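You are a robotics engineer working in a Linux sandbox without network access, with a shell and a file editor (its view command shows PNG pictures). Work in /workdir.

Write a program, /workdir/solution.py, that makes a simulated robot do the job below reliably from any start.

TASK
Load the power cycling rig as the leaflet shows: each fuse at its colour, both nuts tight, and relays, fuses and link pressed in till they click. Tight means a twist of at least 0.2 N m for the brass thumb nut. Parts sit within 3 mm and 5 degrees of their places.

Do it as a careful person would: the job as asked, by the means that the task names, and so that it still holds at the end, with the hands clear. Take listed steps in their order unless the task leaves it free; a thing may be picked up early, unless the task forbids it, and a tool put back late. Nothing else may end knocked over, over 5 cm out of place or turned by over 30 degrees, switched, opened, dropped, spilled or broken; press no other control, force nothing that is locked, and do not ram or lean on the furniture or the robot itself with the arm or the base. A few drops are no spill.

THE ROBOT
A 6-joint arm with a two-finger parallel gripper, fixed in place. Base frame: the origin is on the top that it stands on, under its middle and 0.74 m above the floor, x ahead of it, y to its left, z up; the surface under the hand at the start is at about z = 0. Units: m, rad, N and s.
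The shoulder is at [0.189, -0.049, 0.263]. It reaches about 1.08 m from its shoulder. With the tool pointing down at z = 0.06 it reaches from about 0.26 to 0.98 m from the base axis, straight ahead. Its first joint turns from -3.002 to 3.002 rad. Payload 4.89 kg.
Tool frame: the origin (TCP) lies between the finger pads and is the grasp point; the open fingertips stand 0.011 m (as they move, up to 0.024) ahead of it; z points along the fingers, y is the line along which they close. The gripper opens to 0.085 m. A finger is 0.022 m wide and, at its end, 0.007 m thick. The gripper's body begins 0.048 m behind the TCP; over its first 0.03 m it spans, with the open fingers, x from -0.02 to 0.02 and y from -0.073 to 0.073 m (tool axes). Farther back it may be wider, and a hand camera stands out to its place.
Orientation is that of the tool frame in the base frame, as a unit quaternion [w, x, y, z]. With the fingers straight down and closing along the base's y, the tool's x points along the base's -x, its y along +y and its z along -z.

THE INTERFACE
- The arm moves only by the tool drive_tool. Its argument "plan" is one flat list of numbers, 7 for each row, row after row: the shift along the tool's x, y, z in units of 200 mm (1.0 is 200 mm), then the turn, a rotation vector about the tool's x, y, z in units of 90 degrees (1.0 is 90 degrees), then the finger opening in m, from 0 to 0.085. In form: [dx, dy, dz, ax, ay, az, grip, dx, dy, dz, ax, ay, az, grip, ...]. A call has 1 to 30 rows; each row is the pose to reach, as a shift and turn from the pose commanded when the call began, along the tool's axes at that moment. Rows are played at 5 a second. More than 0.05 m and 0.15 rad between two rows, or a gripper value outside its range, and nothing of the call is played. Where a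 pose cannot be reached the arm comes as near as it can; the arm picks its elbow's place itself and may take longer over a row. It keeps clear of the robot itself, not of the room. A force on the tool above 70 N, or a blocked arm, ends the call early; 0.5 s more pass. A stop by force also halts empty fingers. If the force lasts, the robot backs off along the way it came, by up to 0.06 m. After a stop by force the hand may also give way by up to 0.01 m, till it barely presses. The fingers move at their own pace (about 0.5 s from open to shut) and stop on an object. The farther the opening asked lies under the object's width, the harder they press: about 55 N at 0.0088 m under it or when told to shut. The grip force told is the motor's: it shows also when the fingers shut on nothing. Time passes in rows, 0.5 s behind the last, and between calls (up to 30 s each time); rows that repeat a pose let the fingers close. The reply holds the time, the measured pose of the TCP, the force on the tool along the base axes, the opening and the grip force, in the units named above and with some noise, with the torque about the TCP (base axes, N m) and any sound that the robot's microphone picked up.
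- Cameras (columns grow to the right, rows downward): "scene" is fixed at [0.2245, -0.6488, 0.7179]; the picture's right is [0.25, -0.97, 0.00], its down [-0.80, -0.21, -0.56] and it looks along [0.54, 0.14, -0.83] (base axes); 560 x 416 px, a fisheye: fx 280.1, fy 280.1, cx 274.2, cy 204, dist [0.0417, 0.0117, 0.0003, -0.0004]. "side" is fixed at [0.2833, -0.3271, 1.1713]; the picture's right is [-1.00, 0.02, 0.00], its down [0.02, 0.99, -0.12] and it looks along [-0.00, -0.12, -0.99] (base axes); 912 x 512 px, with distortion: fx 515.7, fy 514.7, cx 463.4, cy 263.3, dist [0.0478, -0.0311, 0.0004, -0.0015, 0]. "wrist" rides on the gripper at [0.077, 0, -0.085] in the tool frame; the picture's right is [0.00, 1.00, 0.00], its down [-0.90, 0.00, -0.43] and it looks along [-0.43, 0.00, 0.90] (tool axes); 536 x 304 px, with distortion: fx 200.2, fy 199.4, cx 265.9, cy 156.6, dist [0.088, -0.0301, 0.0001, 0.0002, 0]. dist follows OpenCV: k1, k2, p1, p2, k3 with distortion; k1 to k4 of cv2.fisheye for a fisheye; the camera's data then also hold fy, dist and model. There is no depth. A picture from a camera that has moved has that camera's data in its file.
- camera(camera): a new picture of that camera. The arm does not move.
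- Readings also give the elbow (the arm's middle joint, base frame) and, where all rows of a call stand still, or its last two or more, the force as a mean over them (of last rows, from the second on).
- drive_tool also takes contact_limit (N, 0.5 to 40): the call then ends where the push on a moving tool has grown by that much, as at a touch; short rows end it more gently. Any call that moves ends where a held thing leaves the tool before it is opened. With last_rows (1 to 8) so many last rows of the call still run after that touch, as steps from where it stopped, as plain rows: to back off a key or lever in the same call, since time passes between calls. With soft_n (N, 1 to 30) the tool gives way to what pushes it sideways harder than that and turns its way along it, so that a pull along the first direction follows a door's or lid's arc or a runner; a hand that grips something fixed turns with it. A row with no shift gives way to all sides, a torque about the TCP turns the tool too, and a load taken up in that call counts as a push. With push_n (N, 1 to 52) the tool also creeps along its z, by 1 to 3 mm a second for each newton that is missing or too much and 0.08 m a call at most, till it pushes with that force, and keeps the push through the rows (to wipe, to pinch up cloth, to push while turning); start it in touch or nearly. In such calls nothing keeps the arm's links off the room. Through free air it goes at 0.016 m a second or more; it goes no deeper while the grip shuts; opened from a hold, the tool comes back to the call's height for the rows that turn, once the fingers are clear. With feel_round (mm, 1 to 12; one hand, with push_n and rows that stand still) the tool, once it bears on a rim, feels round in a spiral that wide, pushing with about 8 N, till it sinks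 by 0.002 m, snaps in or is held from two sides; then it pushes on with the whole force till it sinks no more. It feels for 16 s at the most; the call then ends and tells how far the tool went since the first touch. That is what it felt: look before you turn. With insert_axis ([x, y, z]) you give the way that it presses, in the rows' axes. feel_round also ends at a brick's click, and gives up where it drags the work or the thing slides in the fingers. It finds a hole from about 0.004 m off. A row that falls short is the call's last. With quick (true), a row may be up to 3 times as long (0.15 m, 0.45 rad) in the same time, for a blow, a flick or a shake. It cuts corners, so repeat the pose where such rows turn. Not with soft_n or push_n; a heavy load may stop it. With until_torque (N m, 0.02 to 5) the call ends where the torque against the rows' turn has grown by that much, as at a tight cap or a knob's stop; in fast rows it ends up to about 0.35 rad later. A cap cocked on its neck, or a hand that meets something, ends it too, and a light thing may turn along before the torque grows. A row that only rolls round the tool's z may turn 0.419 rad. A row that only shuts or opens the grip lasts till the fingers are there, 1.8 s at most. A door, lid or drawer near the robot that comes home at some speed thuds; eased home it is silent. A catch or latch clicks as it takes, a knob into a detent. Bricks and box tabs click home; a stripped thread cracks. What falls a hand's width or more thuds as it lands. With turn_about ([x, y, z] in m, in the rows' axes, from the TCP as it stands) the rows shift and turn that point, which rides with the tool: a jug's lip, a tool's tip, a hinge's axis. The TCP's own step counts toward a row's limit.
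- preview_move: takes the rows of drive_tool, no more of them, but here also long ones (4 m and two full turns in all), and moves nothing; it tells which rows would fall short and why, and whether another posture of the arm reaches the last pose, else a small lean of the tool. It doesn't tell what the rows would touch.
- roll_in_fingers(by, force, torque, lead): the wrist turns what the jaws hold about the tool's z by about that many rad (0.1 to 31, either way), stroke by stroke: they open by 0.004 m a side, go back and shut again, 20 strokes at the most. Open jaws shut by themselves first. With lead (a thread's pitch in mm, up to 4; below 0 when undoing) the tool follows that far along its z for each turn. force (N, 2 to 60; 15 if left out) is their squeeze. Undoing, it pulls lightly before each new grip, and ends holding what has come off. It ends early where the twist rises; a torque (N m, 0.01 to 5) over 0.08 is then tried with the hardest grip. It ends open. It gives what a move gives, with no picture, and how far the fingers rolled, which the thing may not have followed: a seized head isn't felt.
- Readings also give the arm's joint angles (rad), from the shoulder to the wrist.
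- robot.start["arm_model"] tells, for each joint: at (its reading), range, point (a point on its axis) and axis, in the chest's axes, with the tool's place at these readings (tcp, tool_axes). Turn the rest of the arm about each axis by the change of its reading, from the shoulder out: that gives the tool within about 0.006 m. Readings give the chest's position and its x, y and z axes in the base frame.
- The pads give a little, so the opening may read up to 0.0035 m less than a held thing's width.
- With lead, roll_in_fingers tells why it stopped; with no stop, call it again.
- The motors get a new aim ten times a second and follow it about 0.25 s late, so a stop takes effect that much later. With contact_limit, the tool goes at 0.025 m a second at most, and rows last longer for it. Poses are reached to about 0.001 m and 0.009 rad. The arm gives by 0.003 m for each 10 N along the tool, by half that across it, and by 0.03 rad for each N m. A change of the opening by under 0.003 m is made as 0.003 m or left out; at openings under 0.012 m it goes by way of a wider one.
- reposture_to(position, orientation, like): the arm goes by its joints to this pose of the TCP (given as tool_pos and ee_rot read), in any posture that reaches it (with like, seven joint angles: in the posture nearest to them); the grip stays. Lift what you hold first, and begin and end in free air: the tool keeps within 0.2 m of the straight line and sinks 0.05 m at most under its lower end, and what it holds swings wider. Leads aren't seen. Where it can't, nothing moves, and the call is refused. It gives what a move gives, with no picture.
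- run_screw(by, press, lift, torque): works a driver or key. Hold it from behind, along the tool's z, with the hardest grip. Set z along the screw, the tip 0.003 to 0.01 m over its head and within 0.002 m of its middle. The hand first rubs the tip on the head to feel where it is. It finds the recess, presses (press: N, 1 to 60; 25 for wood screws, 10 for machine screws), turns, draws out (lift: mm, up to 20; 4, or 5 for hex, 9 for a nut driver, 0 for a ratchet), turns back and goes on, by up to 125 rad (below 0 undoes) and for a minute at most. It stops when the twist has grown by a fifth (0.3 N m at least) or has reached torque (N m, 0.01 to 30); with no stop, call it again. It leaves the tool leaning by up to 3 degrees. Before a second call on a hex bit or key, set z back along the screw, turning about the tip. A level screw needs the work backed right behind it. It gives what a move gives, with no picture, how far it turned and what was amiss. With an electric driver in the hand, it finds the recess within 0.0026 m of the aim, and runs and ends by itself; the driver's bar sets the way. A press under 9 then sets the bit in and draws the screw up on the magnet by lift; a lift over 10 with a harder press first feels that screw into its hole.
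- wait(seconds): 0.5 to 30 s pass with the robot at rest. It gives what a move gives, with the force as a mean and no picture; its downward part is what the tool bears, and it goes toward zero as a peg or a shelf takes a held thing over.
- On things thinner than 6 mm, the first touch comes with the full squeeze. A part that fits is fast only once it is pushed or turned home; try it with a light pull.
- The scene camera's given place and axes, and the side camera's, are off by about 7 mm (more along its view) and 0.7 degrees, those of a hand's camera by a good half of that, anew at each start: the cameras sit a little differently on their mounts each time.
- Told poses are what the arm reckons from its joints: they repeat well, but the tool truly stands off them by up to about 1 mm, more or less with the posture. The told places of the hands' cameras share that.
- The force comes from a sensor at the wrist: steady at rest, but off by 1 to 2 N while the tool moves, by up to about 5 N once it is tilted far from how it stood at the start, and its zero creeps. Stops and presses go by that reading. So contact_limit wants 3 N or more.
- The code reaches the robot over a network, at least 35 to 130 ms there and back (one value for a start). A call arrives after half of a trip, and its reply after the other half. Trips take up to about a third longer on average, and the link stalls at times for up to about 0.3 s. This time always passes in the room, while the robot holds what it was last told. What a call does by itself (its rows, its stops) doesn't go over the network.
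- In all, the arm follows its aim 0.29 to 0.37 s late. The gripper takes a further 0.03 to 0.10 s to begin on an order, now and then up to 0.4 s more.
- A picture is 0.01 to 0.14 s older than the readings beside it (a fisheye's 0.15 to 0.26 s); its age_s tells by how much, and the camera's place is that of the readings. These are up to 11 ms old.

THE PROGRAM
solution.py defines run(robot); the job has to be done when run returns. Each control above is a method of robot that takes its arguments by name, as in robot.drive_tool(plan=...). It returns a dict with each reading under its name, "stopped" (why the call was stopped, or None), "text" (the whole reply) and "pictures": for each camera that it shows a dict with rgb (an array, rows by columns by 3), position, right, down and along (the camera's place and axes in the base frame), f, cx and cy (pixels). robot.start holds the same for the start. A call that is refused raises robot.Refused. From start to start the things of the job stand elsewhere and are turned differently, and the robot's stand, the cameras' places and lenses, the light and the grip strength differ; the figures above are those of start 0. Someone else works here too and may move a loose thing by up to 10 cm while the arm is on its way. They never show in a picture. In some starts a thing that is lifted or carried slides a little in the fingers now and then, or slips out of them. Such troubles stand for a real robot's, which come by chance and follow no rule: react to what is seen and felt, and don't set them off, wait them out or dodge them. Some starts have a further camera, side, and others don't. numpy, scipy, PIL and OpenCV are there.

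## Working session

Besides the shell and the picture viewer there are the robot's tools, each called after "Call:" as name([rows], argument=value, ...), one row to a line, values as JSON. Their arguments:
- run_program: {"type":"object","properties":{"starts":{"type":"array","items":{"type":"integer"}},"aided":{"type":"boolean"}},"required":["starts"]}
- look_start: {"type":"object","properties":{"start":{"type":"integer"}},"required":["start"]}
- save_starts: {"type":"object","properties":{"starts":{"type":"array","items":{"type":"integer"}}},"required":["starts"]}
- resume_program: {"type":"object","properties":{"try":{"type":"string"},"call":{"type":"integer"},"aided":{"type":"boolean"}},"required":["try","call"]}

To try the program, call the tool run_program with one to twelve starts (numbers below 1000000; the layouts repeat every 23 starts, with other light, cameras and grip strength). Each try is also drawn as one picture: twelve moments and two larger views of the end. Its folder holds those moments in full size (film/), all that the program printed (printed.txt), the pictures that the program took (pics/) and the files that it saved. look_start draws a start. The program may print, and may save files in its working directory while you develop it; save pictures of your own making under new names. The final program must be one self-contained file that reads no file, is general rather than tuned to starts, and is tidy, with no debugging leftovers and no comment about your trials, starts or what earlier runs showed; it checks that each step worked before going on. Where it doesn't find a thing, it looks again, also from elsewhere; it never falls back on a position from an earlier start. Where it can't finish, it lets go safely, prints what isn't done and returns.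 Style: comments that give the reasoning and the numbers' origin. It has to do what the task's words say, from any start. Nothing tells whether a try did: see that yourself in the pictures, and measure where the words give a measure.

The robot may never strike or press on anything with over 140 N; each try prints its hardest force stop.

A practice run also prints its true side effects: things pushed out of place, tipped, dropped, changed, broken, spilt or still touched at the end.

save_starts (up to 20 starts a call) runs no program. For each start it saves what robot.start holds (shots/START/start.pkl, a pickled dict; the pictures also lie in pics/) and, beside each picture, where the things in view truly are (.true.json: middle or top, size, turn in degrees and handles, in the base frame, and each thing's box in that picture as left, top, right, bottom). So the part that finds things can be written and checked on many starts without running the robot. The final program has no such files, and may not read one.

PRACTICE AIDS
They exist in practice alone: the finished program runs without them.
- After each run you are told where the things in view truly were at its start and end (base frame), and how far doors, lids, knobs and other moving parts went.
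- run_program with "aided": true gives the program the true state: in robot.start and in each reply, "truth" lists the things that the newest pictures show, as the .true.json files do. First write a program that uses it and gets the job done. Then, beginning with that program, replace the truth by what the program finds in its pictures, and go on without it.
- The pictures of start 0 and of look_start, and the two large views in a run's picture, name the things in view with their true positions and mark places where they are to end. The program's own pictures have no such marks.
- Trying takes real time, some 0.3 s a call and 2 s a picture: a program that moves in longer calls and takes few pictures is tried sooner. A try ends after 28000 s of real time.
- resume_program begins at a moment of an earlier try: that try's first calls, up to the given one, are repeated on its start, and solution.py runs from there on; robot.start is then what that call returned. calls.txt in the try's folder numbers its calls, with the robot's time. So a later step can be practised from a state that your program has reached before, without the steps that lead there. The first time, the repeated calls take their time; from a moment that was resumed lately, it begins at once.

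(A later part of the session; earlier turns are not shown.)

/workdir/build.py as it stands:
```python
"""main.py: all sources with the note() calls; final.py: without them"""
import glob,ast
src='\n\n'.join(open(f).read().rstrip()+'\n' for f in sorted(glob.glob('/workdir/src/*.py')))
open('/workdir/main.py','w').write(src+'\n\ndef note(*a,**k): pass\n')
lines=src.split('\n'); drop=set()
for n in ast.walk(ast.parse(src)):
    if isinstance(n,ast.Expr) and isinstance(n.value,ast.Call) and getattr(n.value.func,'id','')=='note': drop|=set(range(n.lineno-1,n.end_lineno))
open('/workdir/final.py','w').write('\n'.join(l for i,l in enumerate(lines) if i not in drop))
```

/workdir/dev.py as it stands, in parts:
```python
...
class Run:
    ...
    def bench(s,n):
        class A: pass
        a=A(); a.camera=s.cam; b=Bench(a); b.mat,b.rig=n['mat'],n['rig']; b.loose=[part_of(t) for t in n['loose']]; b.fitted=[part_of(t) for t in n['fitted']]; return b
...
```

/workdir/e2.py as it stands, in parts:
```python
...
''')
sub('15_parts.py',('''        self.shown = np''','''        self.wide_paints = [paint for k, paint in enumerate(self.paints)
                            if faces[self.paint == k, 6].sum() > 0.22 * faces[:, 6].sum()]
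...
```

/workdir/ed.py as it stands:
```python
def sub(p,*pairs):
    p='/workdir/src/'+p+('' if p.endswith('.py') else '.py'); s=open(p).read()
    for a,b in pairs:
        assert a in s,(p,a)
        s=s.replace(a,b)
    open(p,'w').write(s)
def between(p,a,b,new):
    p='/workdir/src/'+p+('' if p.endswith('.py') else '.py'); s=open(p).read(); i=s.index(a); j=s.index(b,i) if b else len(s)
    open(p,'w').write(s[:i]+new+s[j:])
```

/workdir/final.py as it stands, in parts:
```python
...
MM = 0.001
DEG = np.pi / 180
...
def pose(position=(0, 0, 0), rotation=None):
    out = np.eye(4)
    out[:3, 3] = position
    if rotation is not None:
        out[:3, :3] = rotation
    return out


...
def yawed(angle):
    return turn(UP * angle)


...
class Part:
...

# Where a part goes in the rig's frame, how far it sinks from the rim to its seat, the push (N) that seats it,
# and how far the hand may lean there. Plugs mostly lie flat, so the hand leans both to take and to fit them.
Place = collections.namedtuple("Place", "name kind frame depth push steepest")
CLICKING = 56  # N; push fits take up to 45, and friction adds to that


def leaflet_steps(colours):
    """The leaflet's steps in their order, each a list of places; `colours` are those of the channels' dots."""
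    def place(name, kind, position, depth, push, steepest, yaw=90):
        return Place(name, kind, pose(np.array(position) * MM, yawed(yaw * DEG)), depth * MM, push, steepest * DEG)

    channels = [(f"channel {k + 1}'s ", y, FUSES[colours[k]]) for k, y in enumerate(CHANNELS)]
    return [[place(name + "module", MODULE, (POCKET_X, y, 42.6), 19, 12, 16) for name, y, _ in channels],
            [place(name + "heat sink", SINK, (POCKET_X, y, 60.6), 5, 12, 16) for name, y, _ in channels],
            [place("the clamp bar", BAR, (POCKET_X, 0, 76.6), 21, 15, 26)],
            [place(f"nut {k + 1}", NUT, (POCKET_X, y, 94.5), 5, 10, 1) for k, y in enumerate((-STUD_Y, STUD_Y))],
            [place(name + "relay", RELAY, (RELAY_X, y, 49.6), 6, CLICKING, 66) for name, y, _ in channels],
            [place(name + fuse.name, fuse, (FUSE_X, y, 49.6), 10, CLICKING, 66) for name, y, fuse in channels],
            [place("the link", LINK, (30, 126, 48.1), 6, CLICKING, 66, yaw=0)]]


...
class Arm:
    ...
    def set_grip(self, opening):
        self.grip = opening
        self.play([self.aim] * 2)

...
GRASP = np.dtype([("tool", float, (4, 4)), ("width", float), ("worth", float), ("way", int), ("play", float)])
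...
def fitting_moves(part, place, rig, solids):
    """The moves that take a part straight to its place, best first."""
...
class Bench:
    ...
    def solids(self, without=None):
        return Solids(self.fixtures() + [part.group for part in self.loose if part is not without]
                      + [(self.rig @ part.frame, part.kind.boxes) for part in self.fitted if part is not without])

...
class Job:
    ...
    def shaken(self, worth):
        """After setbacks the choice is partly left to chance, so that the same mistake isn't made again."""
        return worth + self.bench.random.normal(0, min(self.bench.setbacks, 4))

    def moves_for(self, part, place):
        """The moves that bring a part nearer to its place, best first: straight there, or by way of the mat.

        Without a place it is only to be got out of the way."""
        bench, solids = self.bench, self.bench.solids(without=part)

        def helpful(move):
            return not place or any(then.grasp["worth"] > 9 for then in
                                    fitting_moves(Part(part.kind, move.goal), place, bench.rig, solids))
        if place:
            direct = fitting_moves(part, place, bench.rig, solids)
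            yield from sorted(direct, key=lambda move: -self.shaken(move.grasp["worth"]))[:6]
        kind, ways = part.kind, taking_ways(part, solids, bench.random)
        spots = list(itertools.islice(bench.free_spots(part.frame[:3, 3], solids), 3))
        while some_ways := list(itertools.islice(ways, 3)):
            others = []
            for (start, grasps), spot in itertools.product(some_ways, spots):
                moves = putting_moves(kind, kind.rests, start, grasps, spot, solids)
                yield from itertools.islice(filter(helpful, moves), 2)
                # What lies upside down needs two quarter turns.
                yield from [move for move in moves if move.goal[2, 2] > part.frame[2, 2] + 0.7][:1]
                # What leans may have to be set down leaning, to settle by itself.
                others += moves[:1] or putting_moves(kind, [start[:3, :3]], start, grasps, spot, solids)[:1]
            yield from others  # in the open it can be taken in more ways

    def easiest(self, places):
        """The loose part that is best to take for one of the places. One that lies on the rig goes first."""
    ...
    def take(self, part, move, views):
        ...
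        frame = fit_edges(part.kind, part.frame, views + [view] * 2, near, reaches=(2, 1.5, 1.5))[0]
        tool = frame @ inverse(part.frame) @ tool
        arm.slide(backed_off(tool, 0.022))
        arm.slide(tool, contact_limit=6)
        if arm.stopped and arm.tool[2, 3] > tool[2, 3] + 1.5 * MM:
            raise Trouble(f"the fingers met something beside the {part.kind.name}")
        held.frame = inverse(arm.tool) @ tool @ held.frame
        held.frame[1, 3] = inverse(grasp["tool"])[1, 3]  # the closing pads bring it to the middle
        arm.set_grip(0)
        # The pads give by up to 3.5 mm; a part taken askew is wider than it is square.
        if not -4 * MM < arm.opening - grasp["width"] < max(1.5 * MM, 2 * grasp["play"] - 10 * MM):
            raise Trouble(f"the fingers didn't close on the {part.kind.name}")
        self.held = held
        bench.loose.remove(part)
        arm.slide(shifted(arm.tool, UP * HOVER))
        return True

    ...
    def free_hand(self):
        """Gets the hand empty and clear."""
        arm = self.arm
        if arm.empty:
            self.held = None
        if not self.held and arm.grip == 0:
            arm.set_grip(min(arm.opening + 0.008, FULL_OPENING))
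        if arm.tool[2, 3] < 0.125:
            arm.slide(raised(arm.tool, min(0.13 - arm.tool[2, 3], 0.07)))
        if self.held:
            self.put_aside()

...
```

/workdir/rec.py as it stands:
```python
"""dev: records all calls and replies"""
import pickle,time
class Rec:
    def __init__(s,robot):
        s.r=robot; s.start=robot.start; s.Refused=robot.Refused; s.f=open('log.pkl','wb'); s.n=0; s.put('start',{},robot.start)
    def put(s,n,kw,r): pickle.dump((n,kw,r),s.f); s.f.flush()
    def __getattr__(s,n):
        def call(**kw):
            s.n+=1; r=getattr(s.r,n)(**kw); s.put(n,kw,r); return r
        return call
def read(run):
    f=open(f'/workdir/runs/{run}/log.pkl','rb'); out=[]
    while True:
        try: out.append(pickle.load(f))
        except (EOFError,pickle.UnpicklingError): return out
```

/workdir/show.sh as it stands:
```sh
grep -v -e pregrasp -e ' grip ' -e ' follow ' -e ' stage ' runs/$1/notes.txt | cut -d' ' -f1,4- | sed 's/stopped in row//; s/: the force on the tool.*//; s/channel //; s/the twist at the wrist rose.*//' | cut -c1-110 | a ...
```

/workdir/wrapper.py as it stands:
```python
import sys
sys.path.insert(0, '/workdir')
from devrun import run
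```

```bash
cd /workdir && cat > e7.py <<'EOF'
from ed import *
sub('15_parts',
('''# Where a part goes in the rig's frame, how far it sinks from the rim to its seat, the push (N) that seats it,
# and how far the hand may lean there. Plugs mostly lie flat, so the hand leans both to take and to fit them.
Place = collections.namedtuple("Place", "name kind frame depth push steepest")
''','''# Where a part goes in the rig's frame, how far it sinks from the rim to its seat, the push (N) that seats it,
# how far the hand may lean there, and what a grasp should be worth for it (see GRASP). Plugs mostly lie flat, so the
# hand leans both to take and to fit them. The link then offers only its small ends, where the pads need a full hold.
Place = collections.namedtuple("Place", "name kind frame depth push steepest worth")
'''),
('''    def place(name, kind, position, depth, push, steepest, yaw=90):
        return Place(name, kind, pose(np.array(position) * MM, yawed(yaw * DEG)), depth * MM, push, steepest * DEG)
''','''    def place(name, kind, position, depth, push, steepest, yaw=90, worth=7):
        frame = pose(np.array(position) * MM, yawed(yaw * DEG))
        return Place(name, kind, frame, depth * MM, push, steepest * DEG, worth)
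'''),
('6, CLICKING, 66, yaw=0)','6, CLICKING, 66, yaw=0, worth=13)'))
sub('80_job',
('''        bench, solids = self.bench, self.bench.solids(without=part)

        def helpful(move):
            return not place or any(then.grasp["worth"] > 9 for then in
                                    fitting_moves(Part(part.kind, move.goal), place, bench.rig, solids))
        if place:
            direct = fitting_moves(part, place, bench.rig, solids)
            yield from sorted(direct, key=lambda move: -self.shaken(move.grasp["worth"]))[:6]
''','''        bench, solids, others = self.bench, self.bench.solids(without=part), []

        def helpful(move):
            """Whether a good grasp follows, with some to spare, since the part won't come to lie just as planned."""
            return not place or any(then.grasp["worth"] > place.worth + 2 for then in
                                    fitting_moves(Part(part.kind, move.goal), place, bench.rig, solids))
        if place:
            direct = fitting_moves(part, place, bench.rig, solids)
            for move in sorted(direct, key=lambda move: -self.shaken(move.grasp["worth"]))[:6]:
                if move.grasp["worth"] > place.worth or self.moves_aside > 1:
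                    yield move
                else:
                    others.append(move)  # a weak grasp is for when laying the part down anew doesn't help
'''),
('''        while some_ways := list(itertools.islice(ways, 3)):
            others = []
''','''        while some_ways := list(itertools.islice(ways, 3)):
'''),
('''            yield from others  # in the open it can be taken in more ways
''','''            yield from others  # in the open it can be taken in more ways
            others = []
'''),
('''        arm.set_grip(0)
''','''        arm.set_grip(grasp["width"] + MM)  # so the pads meet it gently, before they squeeze
        arm.set_grip(0)
'''),
('''        if not self.held and arm.grip == 0:
''','''        if not self.held and arm.grip <= max(arm.opening - MM, 0):  # the fingers may be shut on something
'''))
EOF
python3 e7.py && python3 build.py && awk 'length>120' final.py | head; diff good_028.py final.py; grep -n 'snap' runs/028_start132/calls.txt | head -3; sed -n 1,3p runs/028_start132/calls.txt; cat devrun.py
```

```text
389,390c389,391
< # and how far the hand may lean there. Plugs mostly lie flat, so the hand leans both to take and to fit them.
< Place = collections.namedtuple("Place", "name kind frame depth push steepest")
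---
> # how far the hand may lean there, and what a grasp should be worth for it (see GRASP). Plugs mostly lie flat, so the
> # hand leans both to take and to fit them. The link then offers only its small ends, where the pads need a full hold.
> Place = collections.namedtuple("Place", "name kind frame depth push steepest worth")
396,397c397,399
<     def place(name, kind, position, depth, push, steepest, yaw=90):
<         return Place(name, kind, pose(np.array(position) * MM, yawed(yaw * DEG)), depth * MM, push, steepest * DEG)
---
>     def place(name, kind, position, depth, push, steepest, yaw=90, worth=7):
>         frame = pose(np.array(position) * MM, yawed(yaw * DEG))
>         return Place(name, kind, frame, depth * MM, push, steepest * DEG, worth)
406c408
<             [place("the link", LINK, (30, 126, 48.1), 6, CLICKING, 66, yaw=0)]]
---
>             [place("the link", LINK, (30, 126, 48.1), 6, CLICKING, 66, yaw=0, worth=13)]]
1609c1611
<         bench, solids = self.bench, self.bench.solids(without=part)
---
>         bench, solids, others = self.bench, self.bench.solids(without=part), []
1612c1614,1615
<             return not place or any(then.grasp["worth"] > 9 for then in
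---
>             """Whether a good grasp follows, with some to spare, since the part won't come to lie just as planned."""
>             return not place or any(then.grasp["worth"] > place.worth + 2 for then in
1616c1619,1623
<             yield from sorted(direct, key=lambda move: -self.shaken(move.grasp["worth"]))[:6]
---
>             for move in sorted(direct, key=lambda move: -self.shaken(move.grasp["worth"]))[:6]:
>                 if move.grasp["worth"] > place.worth or self.moves_aside > 1:
>                     yield move
>                 else:
>                     others.append(move)  # a weak grasp is for when laying the part down anew doesn't help
1620d1626
<             others = []
1628a1635
>             others = []
1671a1679
>         arm.set_grip(grasp["width"] + MM)  # so the pads meet it gently, before they squeeze
1865c1873
<         if not self.held and arm.grip == 0:
---
>         if not self.held and arm.grip <= max(arm.opening - MM, 0):  # the fingers may be shut on something
1 1.1 s drive_tool
2 1.2 s preview_move
3 2.7 s drive_tool
"""dev: runs main with logging: notes.txt, notes.pkl, log.pkl"""
import sys,pickle,time,traceback,os
os.environ['OMP_NUM_THREADS']=os.environ['OPENBLAS_NUM_THREADS']='1'
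sys.path.insert(0,'/workdir')
import numpy as np, main, cv2
from rec import Rec
cv2.setNumThreads(1)
def fmt(a):
    if isinstance(a,np.ndarray): return '['+' '.join('%.1f'%x for x in a.ravel())+']'
    if isinstance(a,(float,np.floating)): return '%.3g'%a if abs(a)<100 else '%.1f'%a
    return str(a)
def plain(x):
    if isinstance(x,main.Part): return (x.kind.name,x.frame.copy(),x.merit)
    if isinstance(x,main.View): return ('view',x.call)
    if isinstance(x,(list,tuple)): return [plain(y) for y in x]
    return x
def start(robot):
    r=Rec(robot); job=[]; f=open('notes.txt','w'); g=open('notes.pkl','wb'); t0=time.time()
    J=main.Job.__init__
    def init(s,robot): J(s,robot); job.append(s)
    main.Job.__init__=init
    L=main.Arm.look
    def look(s): v=L(s); v.call=r.n; return v
    main.Arm.look=look
    def note(tag,*a,keep=None):
        j=job[-1]; b=j.bench
        f.write('%d t%.0f r%.0f %s %s\n'%(r.n,j.arm.reply['time'],time.time()-t0,tag,' '.join(map(fmt,a)))); f.flush()
        pickle.dump(dict(call=r.n,tag=tag,args=a,keep=plain(keep),rig=b.rig,mat=b.mat,loose=plain(b.loose),fitted=plain(b.fitted),filled=list(j.filled),held=plain(j.held),mount=j.arm.camera.mount_error,white=j.arm.camera.white,told=j.arm.camera.told,grip=j.arm.grip),g); g.flush()
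    main.note=note
    return r
def run(robot):
    import json
    cfg=json.load(open('/workdir/only.json')); only=cfg.get(os.getcwd().split('start')[-1]); S=main.leaflet_steps
    main.MOST_SETBACKS=cfg.get('setbacks',main.MOST_SETBACKS); t0=time.time(); G=main.Job.go_on
    main.Job.go_on=lambda s: G(s) if time.time()-t0<cfg.get('limit',1e9) else print('TIME LIMIT')
    if only: main.leaflet_steps=lambda c:[S(c)[k] for k in only]
    r=start(robot); p=cfg.get('drops',{}).get(os.getcwd().split('start')[-1],0); rng=np.random.default_rng(int(os.getcwd().split('start')[-1])); P=main.Arm.play; PL=main.Arm.plan; drop=[]
    def play(s,rows,**how):
        if how.get('quick') and s.grip==0 and len(rows)<24 and rng.random()<p:
            k=int(len(rows)*rng.random()**0.6); main.note('DROP',k,len(rows),rows[k][:3,3]*1000); drop[:]=[k,s.opening+0.008]; rows=list(rows)+[rows[-1]]*6
        try: P(s,rows,**how)
        finally: drop.clear()
    def plan(s,rows,st):
        out=PL(s,rows,st)
        for j in range(drop[0],min(drop[0]+3,len(rows))) if drop else (): out[7*j+6]=drop[1]
        return out
    main.Arm.play,main.Arm.plan=play,plan
    try: main.run(r)
    except Exception: print(traceback.format_exc()[-1500:])
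def resumed(robot,run,call):
    """a Job in the state of the last note at or before the call"""
    import dev
    N=[n for n in dev.notes(run) if n['call']<=call]; n=N[-1]; st=dev.rec.read(run)[0][2]
    r=start(robot); now=r.start; r.start=st; job=main.Job(r); r.start=now; arm,b=job.arm,job.bench
    L=dev.rec.read(run); i=call
    while L[i][0] in('camera','preview_move'): i-=1
    arm.read(L[i][2]); arm.grip=next(l[1]['plan'][6] for l in L[i::-1] if l[0]=='drive_tool')
    arm.camera.mount_error,arm.camera.white=n['mount'],n['white']; b.rig,b.mat=n['rig'],n['mat']
    b.loose=[dev.part_of(t) for t in n['loose']]; b.fitted=[dev.part_of(t) for t in n['fitted']]; job.filled=dict(zip(n['filled'],b.fitted))
    job.held=dev.part_of(n['held']) if n['held'] else None
    return job,n
```

```bash
cd /workdir && cat only.json; echo; echo '{"132":[5,6],"117":[5,6],"60":[6],"74":[6],"56":[6],"63":[6]}' > only.json && cp wrapper.py solution.py
```

```text
{"limit":7000}
```

Call:
run_program(starts=[132,117,60,74,56,63])

```text
start 132: the program ran to its end; ended at 375 s after 293 calls; force stops 0; side effects: none; picture: runs/032_start132/film.png
truly, at the start (base frame, m): test module middle [0.341, -0.761, 0.015], turned 93.0 degrees; heat sink middle [0.266, -0.711, 0.019], turned 9.0 degrees; test module middle [0.342, -0.671, 0.015], turned 93.0 degrees; heat sink middle [0.233, -0.797, 0.019], turned 29.0 degrees; test module middle [0.245, -0.865, 0.015], turned -14.0 degrees; heat sink middle [0.29, -0.771, 0.019], turned 105.0 degrees; test module middle [0.452, -0.792, 0.012], turned 24.0 degrees; heat sink middle [0.332, -0.839, 0.019], turned 180.0 degrees; clamp bar middle [0.364, -0.49, 0.021], turned 90.0 degrees; plug-in relay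 middle [0.345, -0.312, 0.026], turned 90.0 degrees; orange fuse middle [0.402, -0.198, 0.026], turned 90.0 degrees; plug-in relay middle [0.267, -0.243, 0.016], turned 91.0 degrees; yellow fuse middle [0.427, -0.355, 0.013], turned 53.0 degrees; plug-in relay middle [0.296, -0.196, 0.016], turned -42.0 degrees; red fuse middle [0.371, -0.141, 0.013], turned 12.0 degrees; plug-in relay middle [0.263, -0.13, 0.016], turned 148.0 degrees
truly, at the end (base frame, m): test module middle [0.341, -0.761, 0.015], turned 93.0 degrees; heat sink middle [0.266, -0.711, 0.019], turned 9.0 degrees; test module middle [0.342, -0.671, 0.015], turned 93.0 degrees; heat sink middle [0.233, -0.797, 0.019], turned 29.0 degrees; test module middle [0.245, -0.865, 0.015], turned -14.0 degrees; heat sink middle [0.29, -0.771, 0.019], turned 105.0 degrees; test module middle [0.452, -0.792, 0.012], turned 24.0 degrees; heat sink middle [0.332, -0.839, 0.019], turned -180.0 degrees; clamp bar middle [0.364, -0.49, 0.021], turned 90.0 degrees; plug-in relay middle [0.345, -0.312, 0.026], turned 90.0 degrees; orange fuse middle [0.295, -0.574, 0.05], turned 89.0 degrees; plug-in relay middle [0.267, -0.243, 0.016], turned 91.0 degrees; yellow fuse middle [0.296, -0.518, 0.05], turned -91.0 degrees; plug-in relay middle [0.296, -0.196, 0.016], turned -42.0 degrees; red fuse middle [0.296, -0.462, 0.05], turned -91.0 degrees; plug-in relay middle [0.263, -0.13, 0.016], turned 148.0 degrees
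Not done: tightening the nuts.

start 117: the program ran to its end; ended at 401 s after 284 calls; force stops 0; side effects: none; picture: runs/032_start117/film.png
truly, at the start (base frame, m): test module middle [0.449, -0.682, 0.012], turned 88.0 degrees; heat sink middle [0.435, -0.74, 0.019], turned -94.0 degrees; test module middle [0.419, -0.446, 0.015], turned 180.0 degrees; heat sink middle [0.257, -0.743, 0.019], turned 19.0 degrees; test module middle [0.356, -0.809, 0.015], turned 76.0 degrees; heat sink middle [0.274, -0.822, 0.019], turned -87.0 degrees; test module middle [0.318, -0.728, 0.015], turned -162.0 degrees; heat sink middle [0.434, -0.861, 0.019], turned -175.0 degrees; clamp bar middle [0.364, -0.49, 0.021], turned 90.0 degrees; plug-in relay middle [0.345, -0.312, 0.026], turned 90.0 degrees; orange fuse middle [0.402, -0.198, 0.026], turned 90.0 degrees; plug-in relay middle [0.289, -0.239, 0.016], turned 176.0 degrees; yellow fuse middle [0.406, -0.359, 0.013], turned -163.0 degrees; plug-in relay middle [0.289, -0.172, 0.016], turned -178.0 degrees; red fuse middle [0.402, -0.141, 0.026], turned 90.0 degrees; plug-in relay middle [0.264, -0.139, 0.016], turned -86.0 degrees
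truly, at the end (base frame, m): test module middle [0.45, -0.682, 0.012], turned 90.0 degrees; heat sink middle [0.435, -0.74, 0.019], turned -94.0 degrees; test module middle [0.419, -0.446, 0.015], turned 180.0 degrees; heat sink middle [0.257, -0.743, 0.019], turned 19.0 degrees; test module middle [0.356, -0.809, 0.015], turned 76.0 degrees; heat sink middle [0.274, -0.822, 0.019], turned -87.0 degrees; test module middle [0.318, -0.728, 0.015], turned -162.0 degrees; heat sink middle [0.434, -0.861, 0.019], turned -175.0 degrees; clamp bar middle [0.364, -0.49, 0.021], turned 90.0 degrees; plug-in relay middle [0.345, -0.312, 0.026], turned 90.0 degrees; orange fuse middle [0.295, -0.573, 0.05], turned 90.0 degrees; plug-in relay middle [0.289, -0.239, 0.016], turned 176.0 degrees; yellow fuse middle [0.295, -0.517, 0.051], turned -89.0 degrees; plug-in relay middle [0.289, -0.172, 0.016], turned -177.0 degrees; red fuse middle [0.295, -0.461, 0.05], turned 90.0 degrees; plug-in relay middle [0.264, -0.139, 0.016], turned -86.0 degrees
Not done: tightening the nuts.

start 60: the program ran to its end; ended at 150 s after 118 calls; force stops 0; side effects: none; picture: runs/032_start60/film.png
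truly, at the start (base frame, m): test module middle [0.473, -0.85, 0.015], turned -1.0 degrees; heat sink middle [0.432, -0.718, 0.019], turned 180.0 degrees; test module middle [0.551, -0.677, 0.011], turned 90.0 degrees; heat sink middle [0.468, -0.91, 0.019], turned 70.0 degrees; test module middle [0.36, -0.806, 0.015], turned -166.0 degrees; heat sink middle [0.343, -0.741, 0.019], turned 57.0 degrees; test module middle [0.538, -0.846, 0.015], turned -107.0 degrees; heat sink middle [0.341, -0.915, 0.019], turned -168.0 degrees; clamp bar middle [0.464, -0.54, 0.021], turned 90.0 degrees; plug-in relay middle [0.445, -0.362, 0.026], turned 90.0 degrees; orange fuse middle [0.481, -0.253, 0.012], turned 177.0 degrees; plug-in relay middle [0.445, -0.305, 0.026], turned 90.0 degrees; yellow fuse middle [0.479, -0.386, 0.012], turned 139.0 degrees; plug-in relay middle [0.396, -0.242, 0.016], turned 101.0 degrees; red fuse middle [0.48, -0.151, 0.009], turned -43.0 degrees; plug-in relay middle [0.418, -0.144, 0.008], turned -81.0 degrees
truly, at the end (base frame, m): test module middle [0.473, -0.85, 0.015], turned -1.0 degrees; heat sink middle [0.432, -0.718, 0.019], turned 180.0 degrees; test module middle [0.551, -0.677, 0.011], turned 90.0 degrees; heat sink middle [0.468, -0.91, 0.019], turned 70.0 degrees; test module middle [0.36, -0.806, 0.015], turned -166.0 degrees; heat sink middle [0.343, -0.741, 0.019], turned 57.0 degrees; test module middle [0.538, -0.846, 0.015], turned -107.0 degrees; heat sink middle [0.341, -0.915, 0.019], turned -168.0 degrees; clamp bar middle [0.464, -0.54, 0.021], turned 90.0 degrees; plug-in relay middle [0.445, -0.362, 0.026], turned 90.0 degrees; orange fuse middle [0.481, -0.253, 0.012], turned 177.0 degrees; plug-in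 relay middle [0.445, -0.305, 0.026], turned 90.0 degrees; yellow fuse middle [0.479, -0.386, 0.012], turned 139.0 degrees; plug-in relay middle [0.396, -0.242, 0.016], turned 101.0 degrees; red fuse middle [0.48, -0.151, 0.009], turned -43.0 degrees; plug-in relay middle [0.418, -0.144, 0.008], turned -81.0 degrees
Not done: tightening the nuts.

start 74: the program ran to its end; ended at 198 s after 146 calls; force stops 0; side effects: none; picture: runs/032_start74/film.png
truly, at the start (base frame, m): test module middle [0.344, -0.879, 0.015], turned -66.0 degrees; heat sink middle [0.367, -0.792, 0.019], turned -114.0 degrees; test module middle [0.376, -0.725, 0.015], turned -88.0 degrees; heat sink middle [0.432, -0.775, 0.019], turned -180.0 degrees; test module middle [0.478, -0.861, 0.015], turned -126.0 degrees; heat sink middle [0.509, -0.741, 0.019], turned 63.0 degrees; test module middle [0.549, -0.918, 0.013], turned 167.0 degrees; heat sink middle [0.425, -0.926, 0.018], turned -97.0 degrees; clamp bar middle [0.463, -0.54, 0.021], turned 90.0 degrees; plug-in relay middle [0.407, -0.371, 0.016], turned -118.0 degrees; orange fuse middle [0.53, -0.221, 0.012], turned 73.0 degrees; plug-in relay middle [0.395, -0.275, 0.016], turned -120.0 degrees; yellow fuse middle [0.525, -0.355, 0.012], turned -2.0 degrees; plug-in relay middle [0.444, -0.248, 0.026], turned 90.0 degrees; red fuse middle [0.526, -0.157, 0.012], turned 135.0 degrees; plug-in relay middle [0.38, -0.147, 0.012], turned 118.0 degrees
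truly, at the end (base frame, m): test module middle [0.344, -0.879, 0.015], turned -66.0 degrees; heat sink middle [0.367, -0.792, 0.019], turned -114.0 degrees; test module middle [0.376, -0.725, 0.015], turned -88.0 degrees; heat sink middle [0.432, -0.775, 0.019], turned -180.0 degrees; test module middle [0.478, -0.861, 0.015], turned -126.0 degrees; heat sink middle [0.509, -0.741, 0.019], turned 63.0 degrees; test module middle [0.549, -0.918, 0.013], turned 167.0 degrees; heat sink middle [0.425, -0.926, 0.018], turned -97.0 degrees; clamp bar middle [0.463, -0.54, 0.021], turned 90.0 degrees; plug-in relay middle [0.41, -0.373, 0.016], turned -125.0 degrees; orange fuse middle [0.53, -0.221, 0.012], turned 73.0 degrees; plug-in relay middle [0.395, -0.275, 0.016], turned -120.0 degrees; yellow fuse middle [0.525, -0.355, 0.012], turned -2.0 degrees; plug-in relay middle [0.444, -0.248, 0.026], turned 90.0 degrees; red fuse middle [0.526, -0.156, 0.012], turned 134.0 degrees; plug-in relay middle [0.38, -0.147, 0.012], turned 118.0 degrees
Not done: tightening the nuts.

start 56: the program ran to its end; ended at 146 s after 117 calls; force stops 0; side effects: none; picture: runs/032_start56/film.png
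truly, at the start (base frame, m): test module middle [0.186, -0.901, 0.015], turned 126.0 degrees; heat sink middle [0.326, -0.714, 0.019], turned 66.0 degrees; test module middle [0.397, -0.748, 0.013], turned -147.0 degrees; heat sink middle [0.271, -0.732, 0.019], turned 14.0 degrees; test module middle [0.183, -0.754, 0.015], turned -180.0 degrees; heat sink middle [0.273, -0.8, 0.019], turned -45.0 degrees; test module middle [0.398, -0.933, 0.011], turned -174.0 degrees; heat sink middle [0.388, -0.848, 0.019], turned -55.0 degrees; clamp bar middle [0.314, -0.54, 0.021], turned 90.0 degrees; plug-in relay middle [0.295, -0.362, 0.026], turned 90.0 degrees; orange fuse middle [0.332, -0.217, 0.013], turned 112.0 degrees; plug-in relay middle [0.254, -0.341, 0.016], turned 165.0 degrees; yellow fuse middle [0.381, -0.396, 0.013], turned 154.0 degrees; plug-in relay middle [0.218, -0.275, 0.016], turned -86.0 degrees; red fuse middle [0.313, -0.156, 0.011], turned -132.0 degrees; plug-in relay middle [0.23, -0.182, 0.016], turned -156.0 degrees
truly, at the end (base frame, m): test module middle [0.186, -0.901, 0.015], turned 127.0 degrees; heat sink middle [0.326, -0.714, 0.019], turned 66.0 degrees; test module middle [0.397, -0.748, 0.013], turned -147.0 degrees; heat sink middle [0.271, -0.732, 0.019], turned 14.0 degrees; test module middle [0.183, -0.754, 0.015], turned -180.0 degrees; heat sink middle [0.273, -0.8, 0.019], turned -45.0 degrees; test module middle [0.398, -0.934, 0.011], turned -174.0 degrees; heat sink middle [0.388, -0.848, 0.019], turned -55.0 degrees; clamp bar middle [0.314, -0.54, 0.021], turned 90.0 degrees; plug-in relay middle [0.295, -0.362, 0.026], turned 90.0 degrees; orange fuse middle [0.332, -0.217, 0.013], turned 112.0 degrees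; plug-in relay middle [0.254, -0.341, 0.016], turned 165.0 degrees; yellow fuse middle [0.381, -0.396, 0.013], turned 154.0 degrees; plug-in relay middle [0.218, -0.275, 0.016], turned -86.0 degrees; red fuse middle [0.313, -0.156, 0.011], turned -132.0 degrees; plug-in relay middle [0.23, -0.182, 0.016], turned -156.0 degrees
Not done: tightening the nuts.

start 63: the program ran to its end; ended at 125 s after 99 calls; force stops 0; side effects: none; picture: runs/032_start63/film.png
truly, at the start (base frame, m): test module middle [0.341, -0.761, 0.015], turned 93.0 degrees; heat sink middle [0.266, -0.711, 0.019], turned 9.0 degrees; test module middle [0.342, -0.671, 0.015], turned 93.0 degrees; heat sink middle [0.233, -0.797, 0.019], turned 29.0 degrees; test module middle [0.245, -0.865, 0.015], turned -14.0 degrees; heat sink middle [0.29, -0.771, 0.019], turned 105.0 degrees; test module middle [0.452, -0.792, 0.012], turned 24.0 degrees; heat sink middle [0.332, -0.839, 0.019], turned 180.0 degrees; clamp bar middle [0.364, -0.49, 0.021], turned 90.0 degrees; plug-in relay middle [0.345, -0.312, 0.026], turned 90.0 degrees; orange fuse middle [0.402, -0.198, 0.026], turned 90.0 degrees; plug-in relay middle [0.267, -0.243, 0.016], turned 91.0 degrees; yellow fuse middle [0.427, -0.355, 0.013], turned 53.0 degrees; plug-in relay middle [0.296, -0.196, 0.016], turned -42.0 degrees; red fuse middle [0.371, -0.141, 0.013], turned 12.0 degrees; plug-in relay middle [0.263, -0.13, 0.016], turned 148.0 degrees
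truly, at the end (base frame, m): test module middle [0.341, -0.761, 0.015], turned 93.0 degrees; heat sink middle [0.266, -0.711, 0.019], turned 9.0 degrees; test module middle [0.342, -0.671, 0.015], turned 93.0 degrees; heat sink middle [0.233, -0.797, 0.019], turned 29.0 degrees; test module middle [0.245, -0.865, 0.015], turned -14.0 degrees; heat sink middle [0.29, -0.771, 0.019], turned 105.0 degrees; test module middle [0.452, -0.792, 0.012], turned 24.0 degrees; heat sink middle [0.332, -0.839, 0.019], turned 180.0 degrees; clamp bar middle [0.364, -0.49, 0.021], turned 90.0 degrees; plug-in relay middle [0.345, -0.312, 0.026], turned 90.0 degrees; orange fuse middle [0.402, -0.198, 0.026], turned 90.0 degrees; plug-in relay middle [0.267, -0.243, 0.016], turned 91.0 degrees; yellow fuse middle [0.427, -0.355, 0.013], turned 53.0 degrees; plug-in relay middle [0.296, -0.196, 0.016], turned -42.0 degrees; red fuse middle [0.371, -0.141, 0.013], turned 12.0 degrees; plug-in relay middle [0.263, -0.13, 0.016], turned 148.0 degrees
Not done: tightening the nuts.
```

```bash
cd /workdir && cp good_028.py solution.py; for s in 132 117 60 74 56 63; do echo "== $s"; bash show.sh 032_start$s | grep -v -e '^$' | sed 's/hover[^|]*|//g' | grep -e link -e TROUBLE; grep ' grip ' runs/032_start$s/notes.txt | cut -d' ' -f5,6 | tr '\n' '|'; echo; done
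```

```text
== 132
228 close link 1.01 [187.5 -35.8 15.6] 90 | 238 move None 18.8 0.243 0
252 close link 1.11 [159.9 -225.0 15.4] 90.3 | 266 move the link 13.5 50.3 40 | 270  279 pressed -3.39 snap
290 inspect the link 1.08 [0.2 -0.0 -0.3] 0.594
0.009 0.0093|0.029 0.0288|0.029 0.0288|0.032 0.0321|0.029 0.0288|0.034 0.0339|0.034 0.0339|
== 117
225 close link 0.881 [210.3 -48.3 9.4] 98 | 234 move None 21 3.17 5
248 close link 1.06 [130.1 -194.8 14.8] 88.7 | 258 move the link 15.4 48.7 40 | 262  271 pressed -0.658 snap
282 inspect the link 1.08 [0.2 0.0 -0.7] 0.878
0.009 0.0092|0.009 0.0087|0.029 0.0288|0.029 0.0288|0.029 0.0288|0.034 0.0339|0.034 0.0339|
== 60
59 close link 0.938 [190.6 31.9 15.6] 90.2 | 68 move None 18.1 0.352 0
83 close link 1.05 [25.4 195.5 15.6] 88.9 | 92 move the link 17.9 23.9 65 | 96  105 pressed -0.446 snap
116 inspect the link 1.04 [-0.2 -0.1 -0.4] 1.79
0.029 0.0288|0.034 0.0341|
== 74
59 close link 0.851 [216.2 68.0 7.9] 89.3 | 68 move None 18.4 0.692 0
83 close link 0.961 [25.2 193.8 15.7] 90.9 | 92 move None 19.5 4.08 5
106 close link 0.92 [10.2 210.4 15.2] 89.5 | 115 move the link 15.6 24.8 65 | 119  133 pressed -5.22 snap
144 inspect the link 1.04 [-0.3 0.1 -0.3] 1.18
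0.034 0.034|0.034 0.034|0.034 0.0344|
== 56
59 close link 1.03 [156.9 30.6 15.5] 89.3 | 68 move None 16.3 1.15 0
82 close link 0.957 [-18.8 195.2 15.5] 90.6 | 91 move the link 17.9 25.6 65 | 94  103 pressed -2.57 snap
114 inspect the link 1.05 [-0.4 -0.1 -0.4] 1.39
0.034 0.0341|0.034 0.0341|
== 63
59 close link 1.08 [187.4 -36.2 15.1] 90.6 | 68 move the link 17.3 25.6 65 | 76  86 pressed -1.8 snap
97 inspect the link 0.968 [-0.4 -1.1 -0.8] 0.279
0.034 0.0339|
```

```bash
cd /workdir && echo '{"limit":7000}' > only.json && python3 build.py && grep -n -i -E '(#|""").*\b(trial|trials|starts?|runs?|tried|earlier|debug|todo|layout)\b' final.py | cut -c1-160; grep -n -E 'open\(|pickle|note\(|truth|import ' final.py; python3 -m pyflakes final.py 2>/dev/null; sed -n 1,40p final.py; cp final.py cand_033.py; cp final.py solution.py; rm -rf src_033; cp -r src src_033
```

```text
413:# Read off robot.start["arm_model"]: a UR5e, elbow up, as it stands at the start.
455:    """Poses after `start` up to `goal`, on a straight line or an arc about the base.
496:    """The hand camera's told place in the tool frame, and what is learnt about it during a run."""
648:    # pitches are tried for all together. The fit that explains most spots wins.
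854:    """The frames less those that are like an earlier one, or like it turned half round."""
1263:# A part is taken at `start` and let go at `goal`; `place` is None if that is only a spot on the mat.
1285:    """Start poses with the better grasps there: square to the part's faces first, then ever more askew.
1335:    """The parts that overlap neither what is taken nor an earlier one of them."""
1351:        self.setbacks = 0  # since a part last went in; the more there are, the more is tried
9:import collections
10:import functools
11:import itertools
13:import cv2
14:import numpy as np
15:from scipy.optimize import least_squares
16:from scipy.spatial.transform import Rotation
"""Load the power cycling rig as its leaflet shows.

Only the hand camera is used. The vias on the rig's board give the rig's pose and the camera's own mount; the parts
are found by fitting box models to their paints and edges in several views. Each part is taken with a grasp that
also has room at its place, at need by way of a free spot on the mat, lowered by touch and pushed home. Each of the
leaflet's steps is looked over before the next begins. After any setback the hand is emptied, everything is looked
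at afresh, and the work goes on from what is seen.
"""
import collections
import functools
import itertools

import cv2
import numpy as np
from scipy.optimize import least_squares
from scipy.spatial.transform import Rotation

MM = 0.001
DEG = np.pi / 180
UP = np.array([0.0, 0.0, 1.0])


# ---------------------------------------------------------------- poses (4 x 4)

def pose(position=(0, 0, 0), rotation=None):
    out = np.eye(4)
    out[:3, 3] = position
    if rotation is not None:
        out[:3, :3] = rotation
    return out


def turn(rotvec):
    return cv2.Rodrigues(np.asarray(rotvec, float))[0]


def rotvec_of(rotation):
    return Rotation.from_matrix(rotation).as_rotvec()
```

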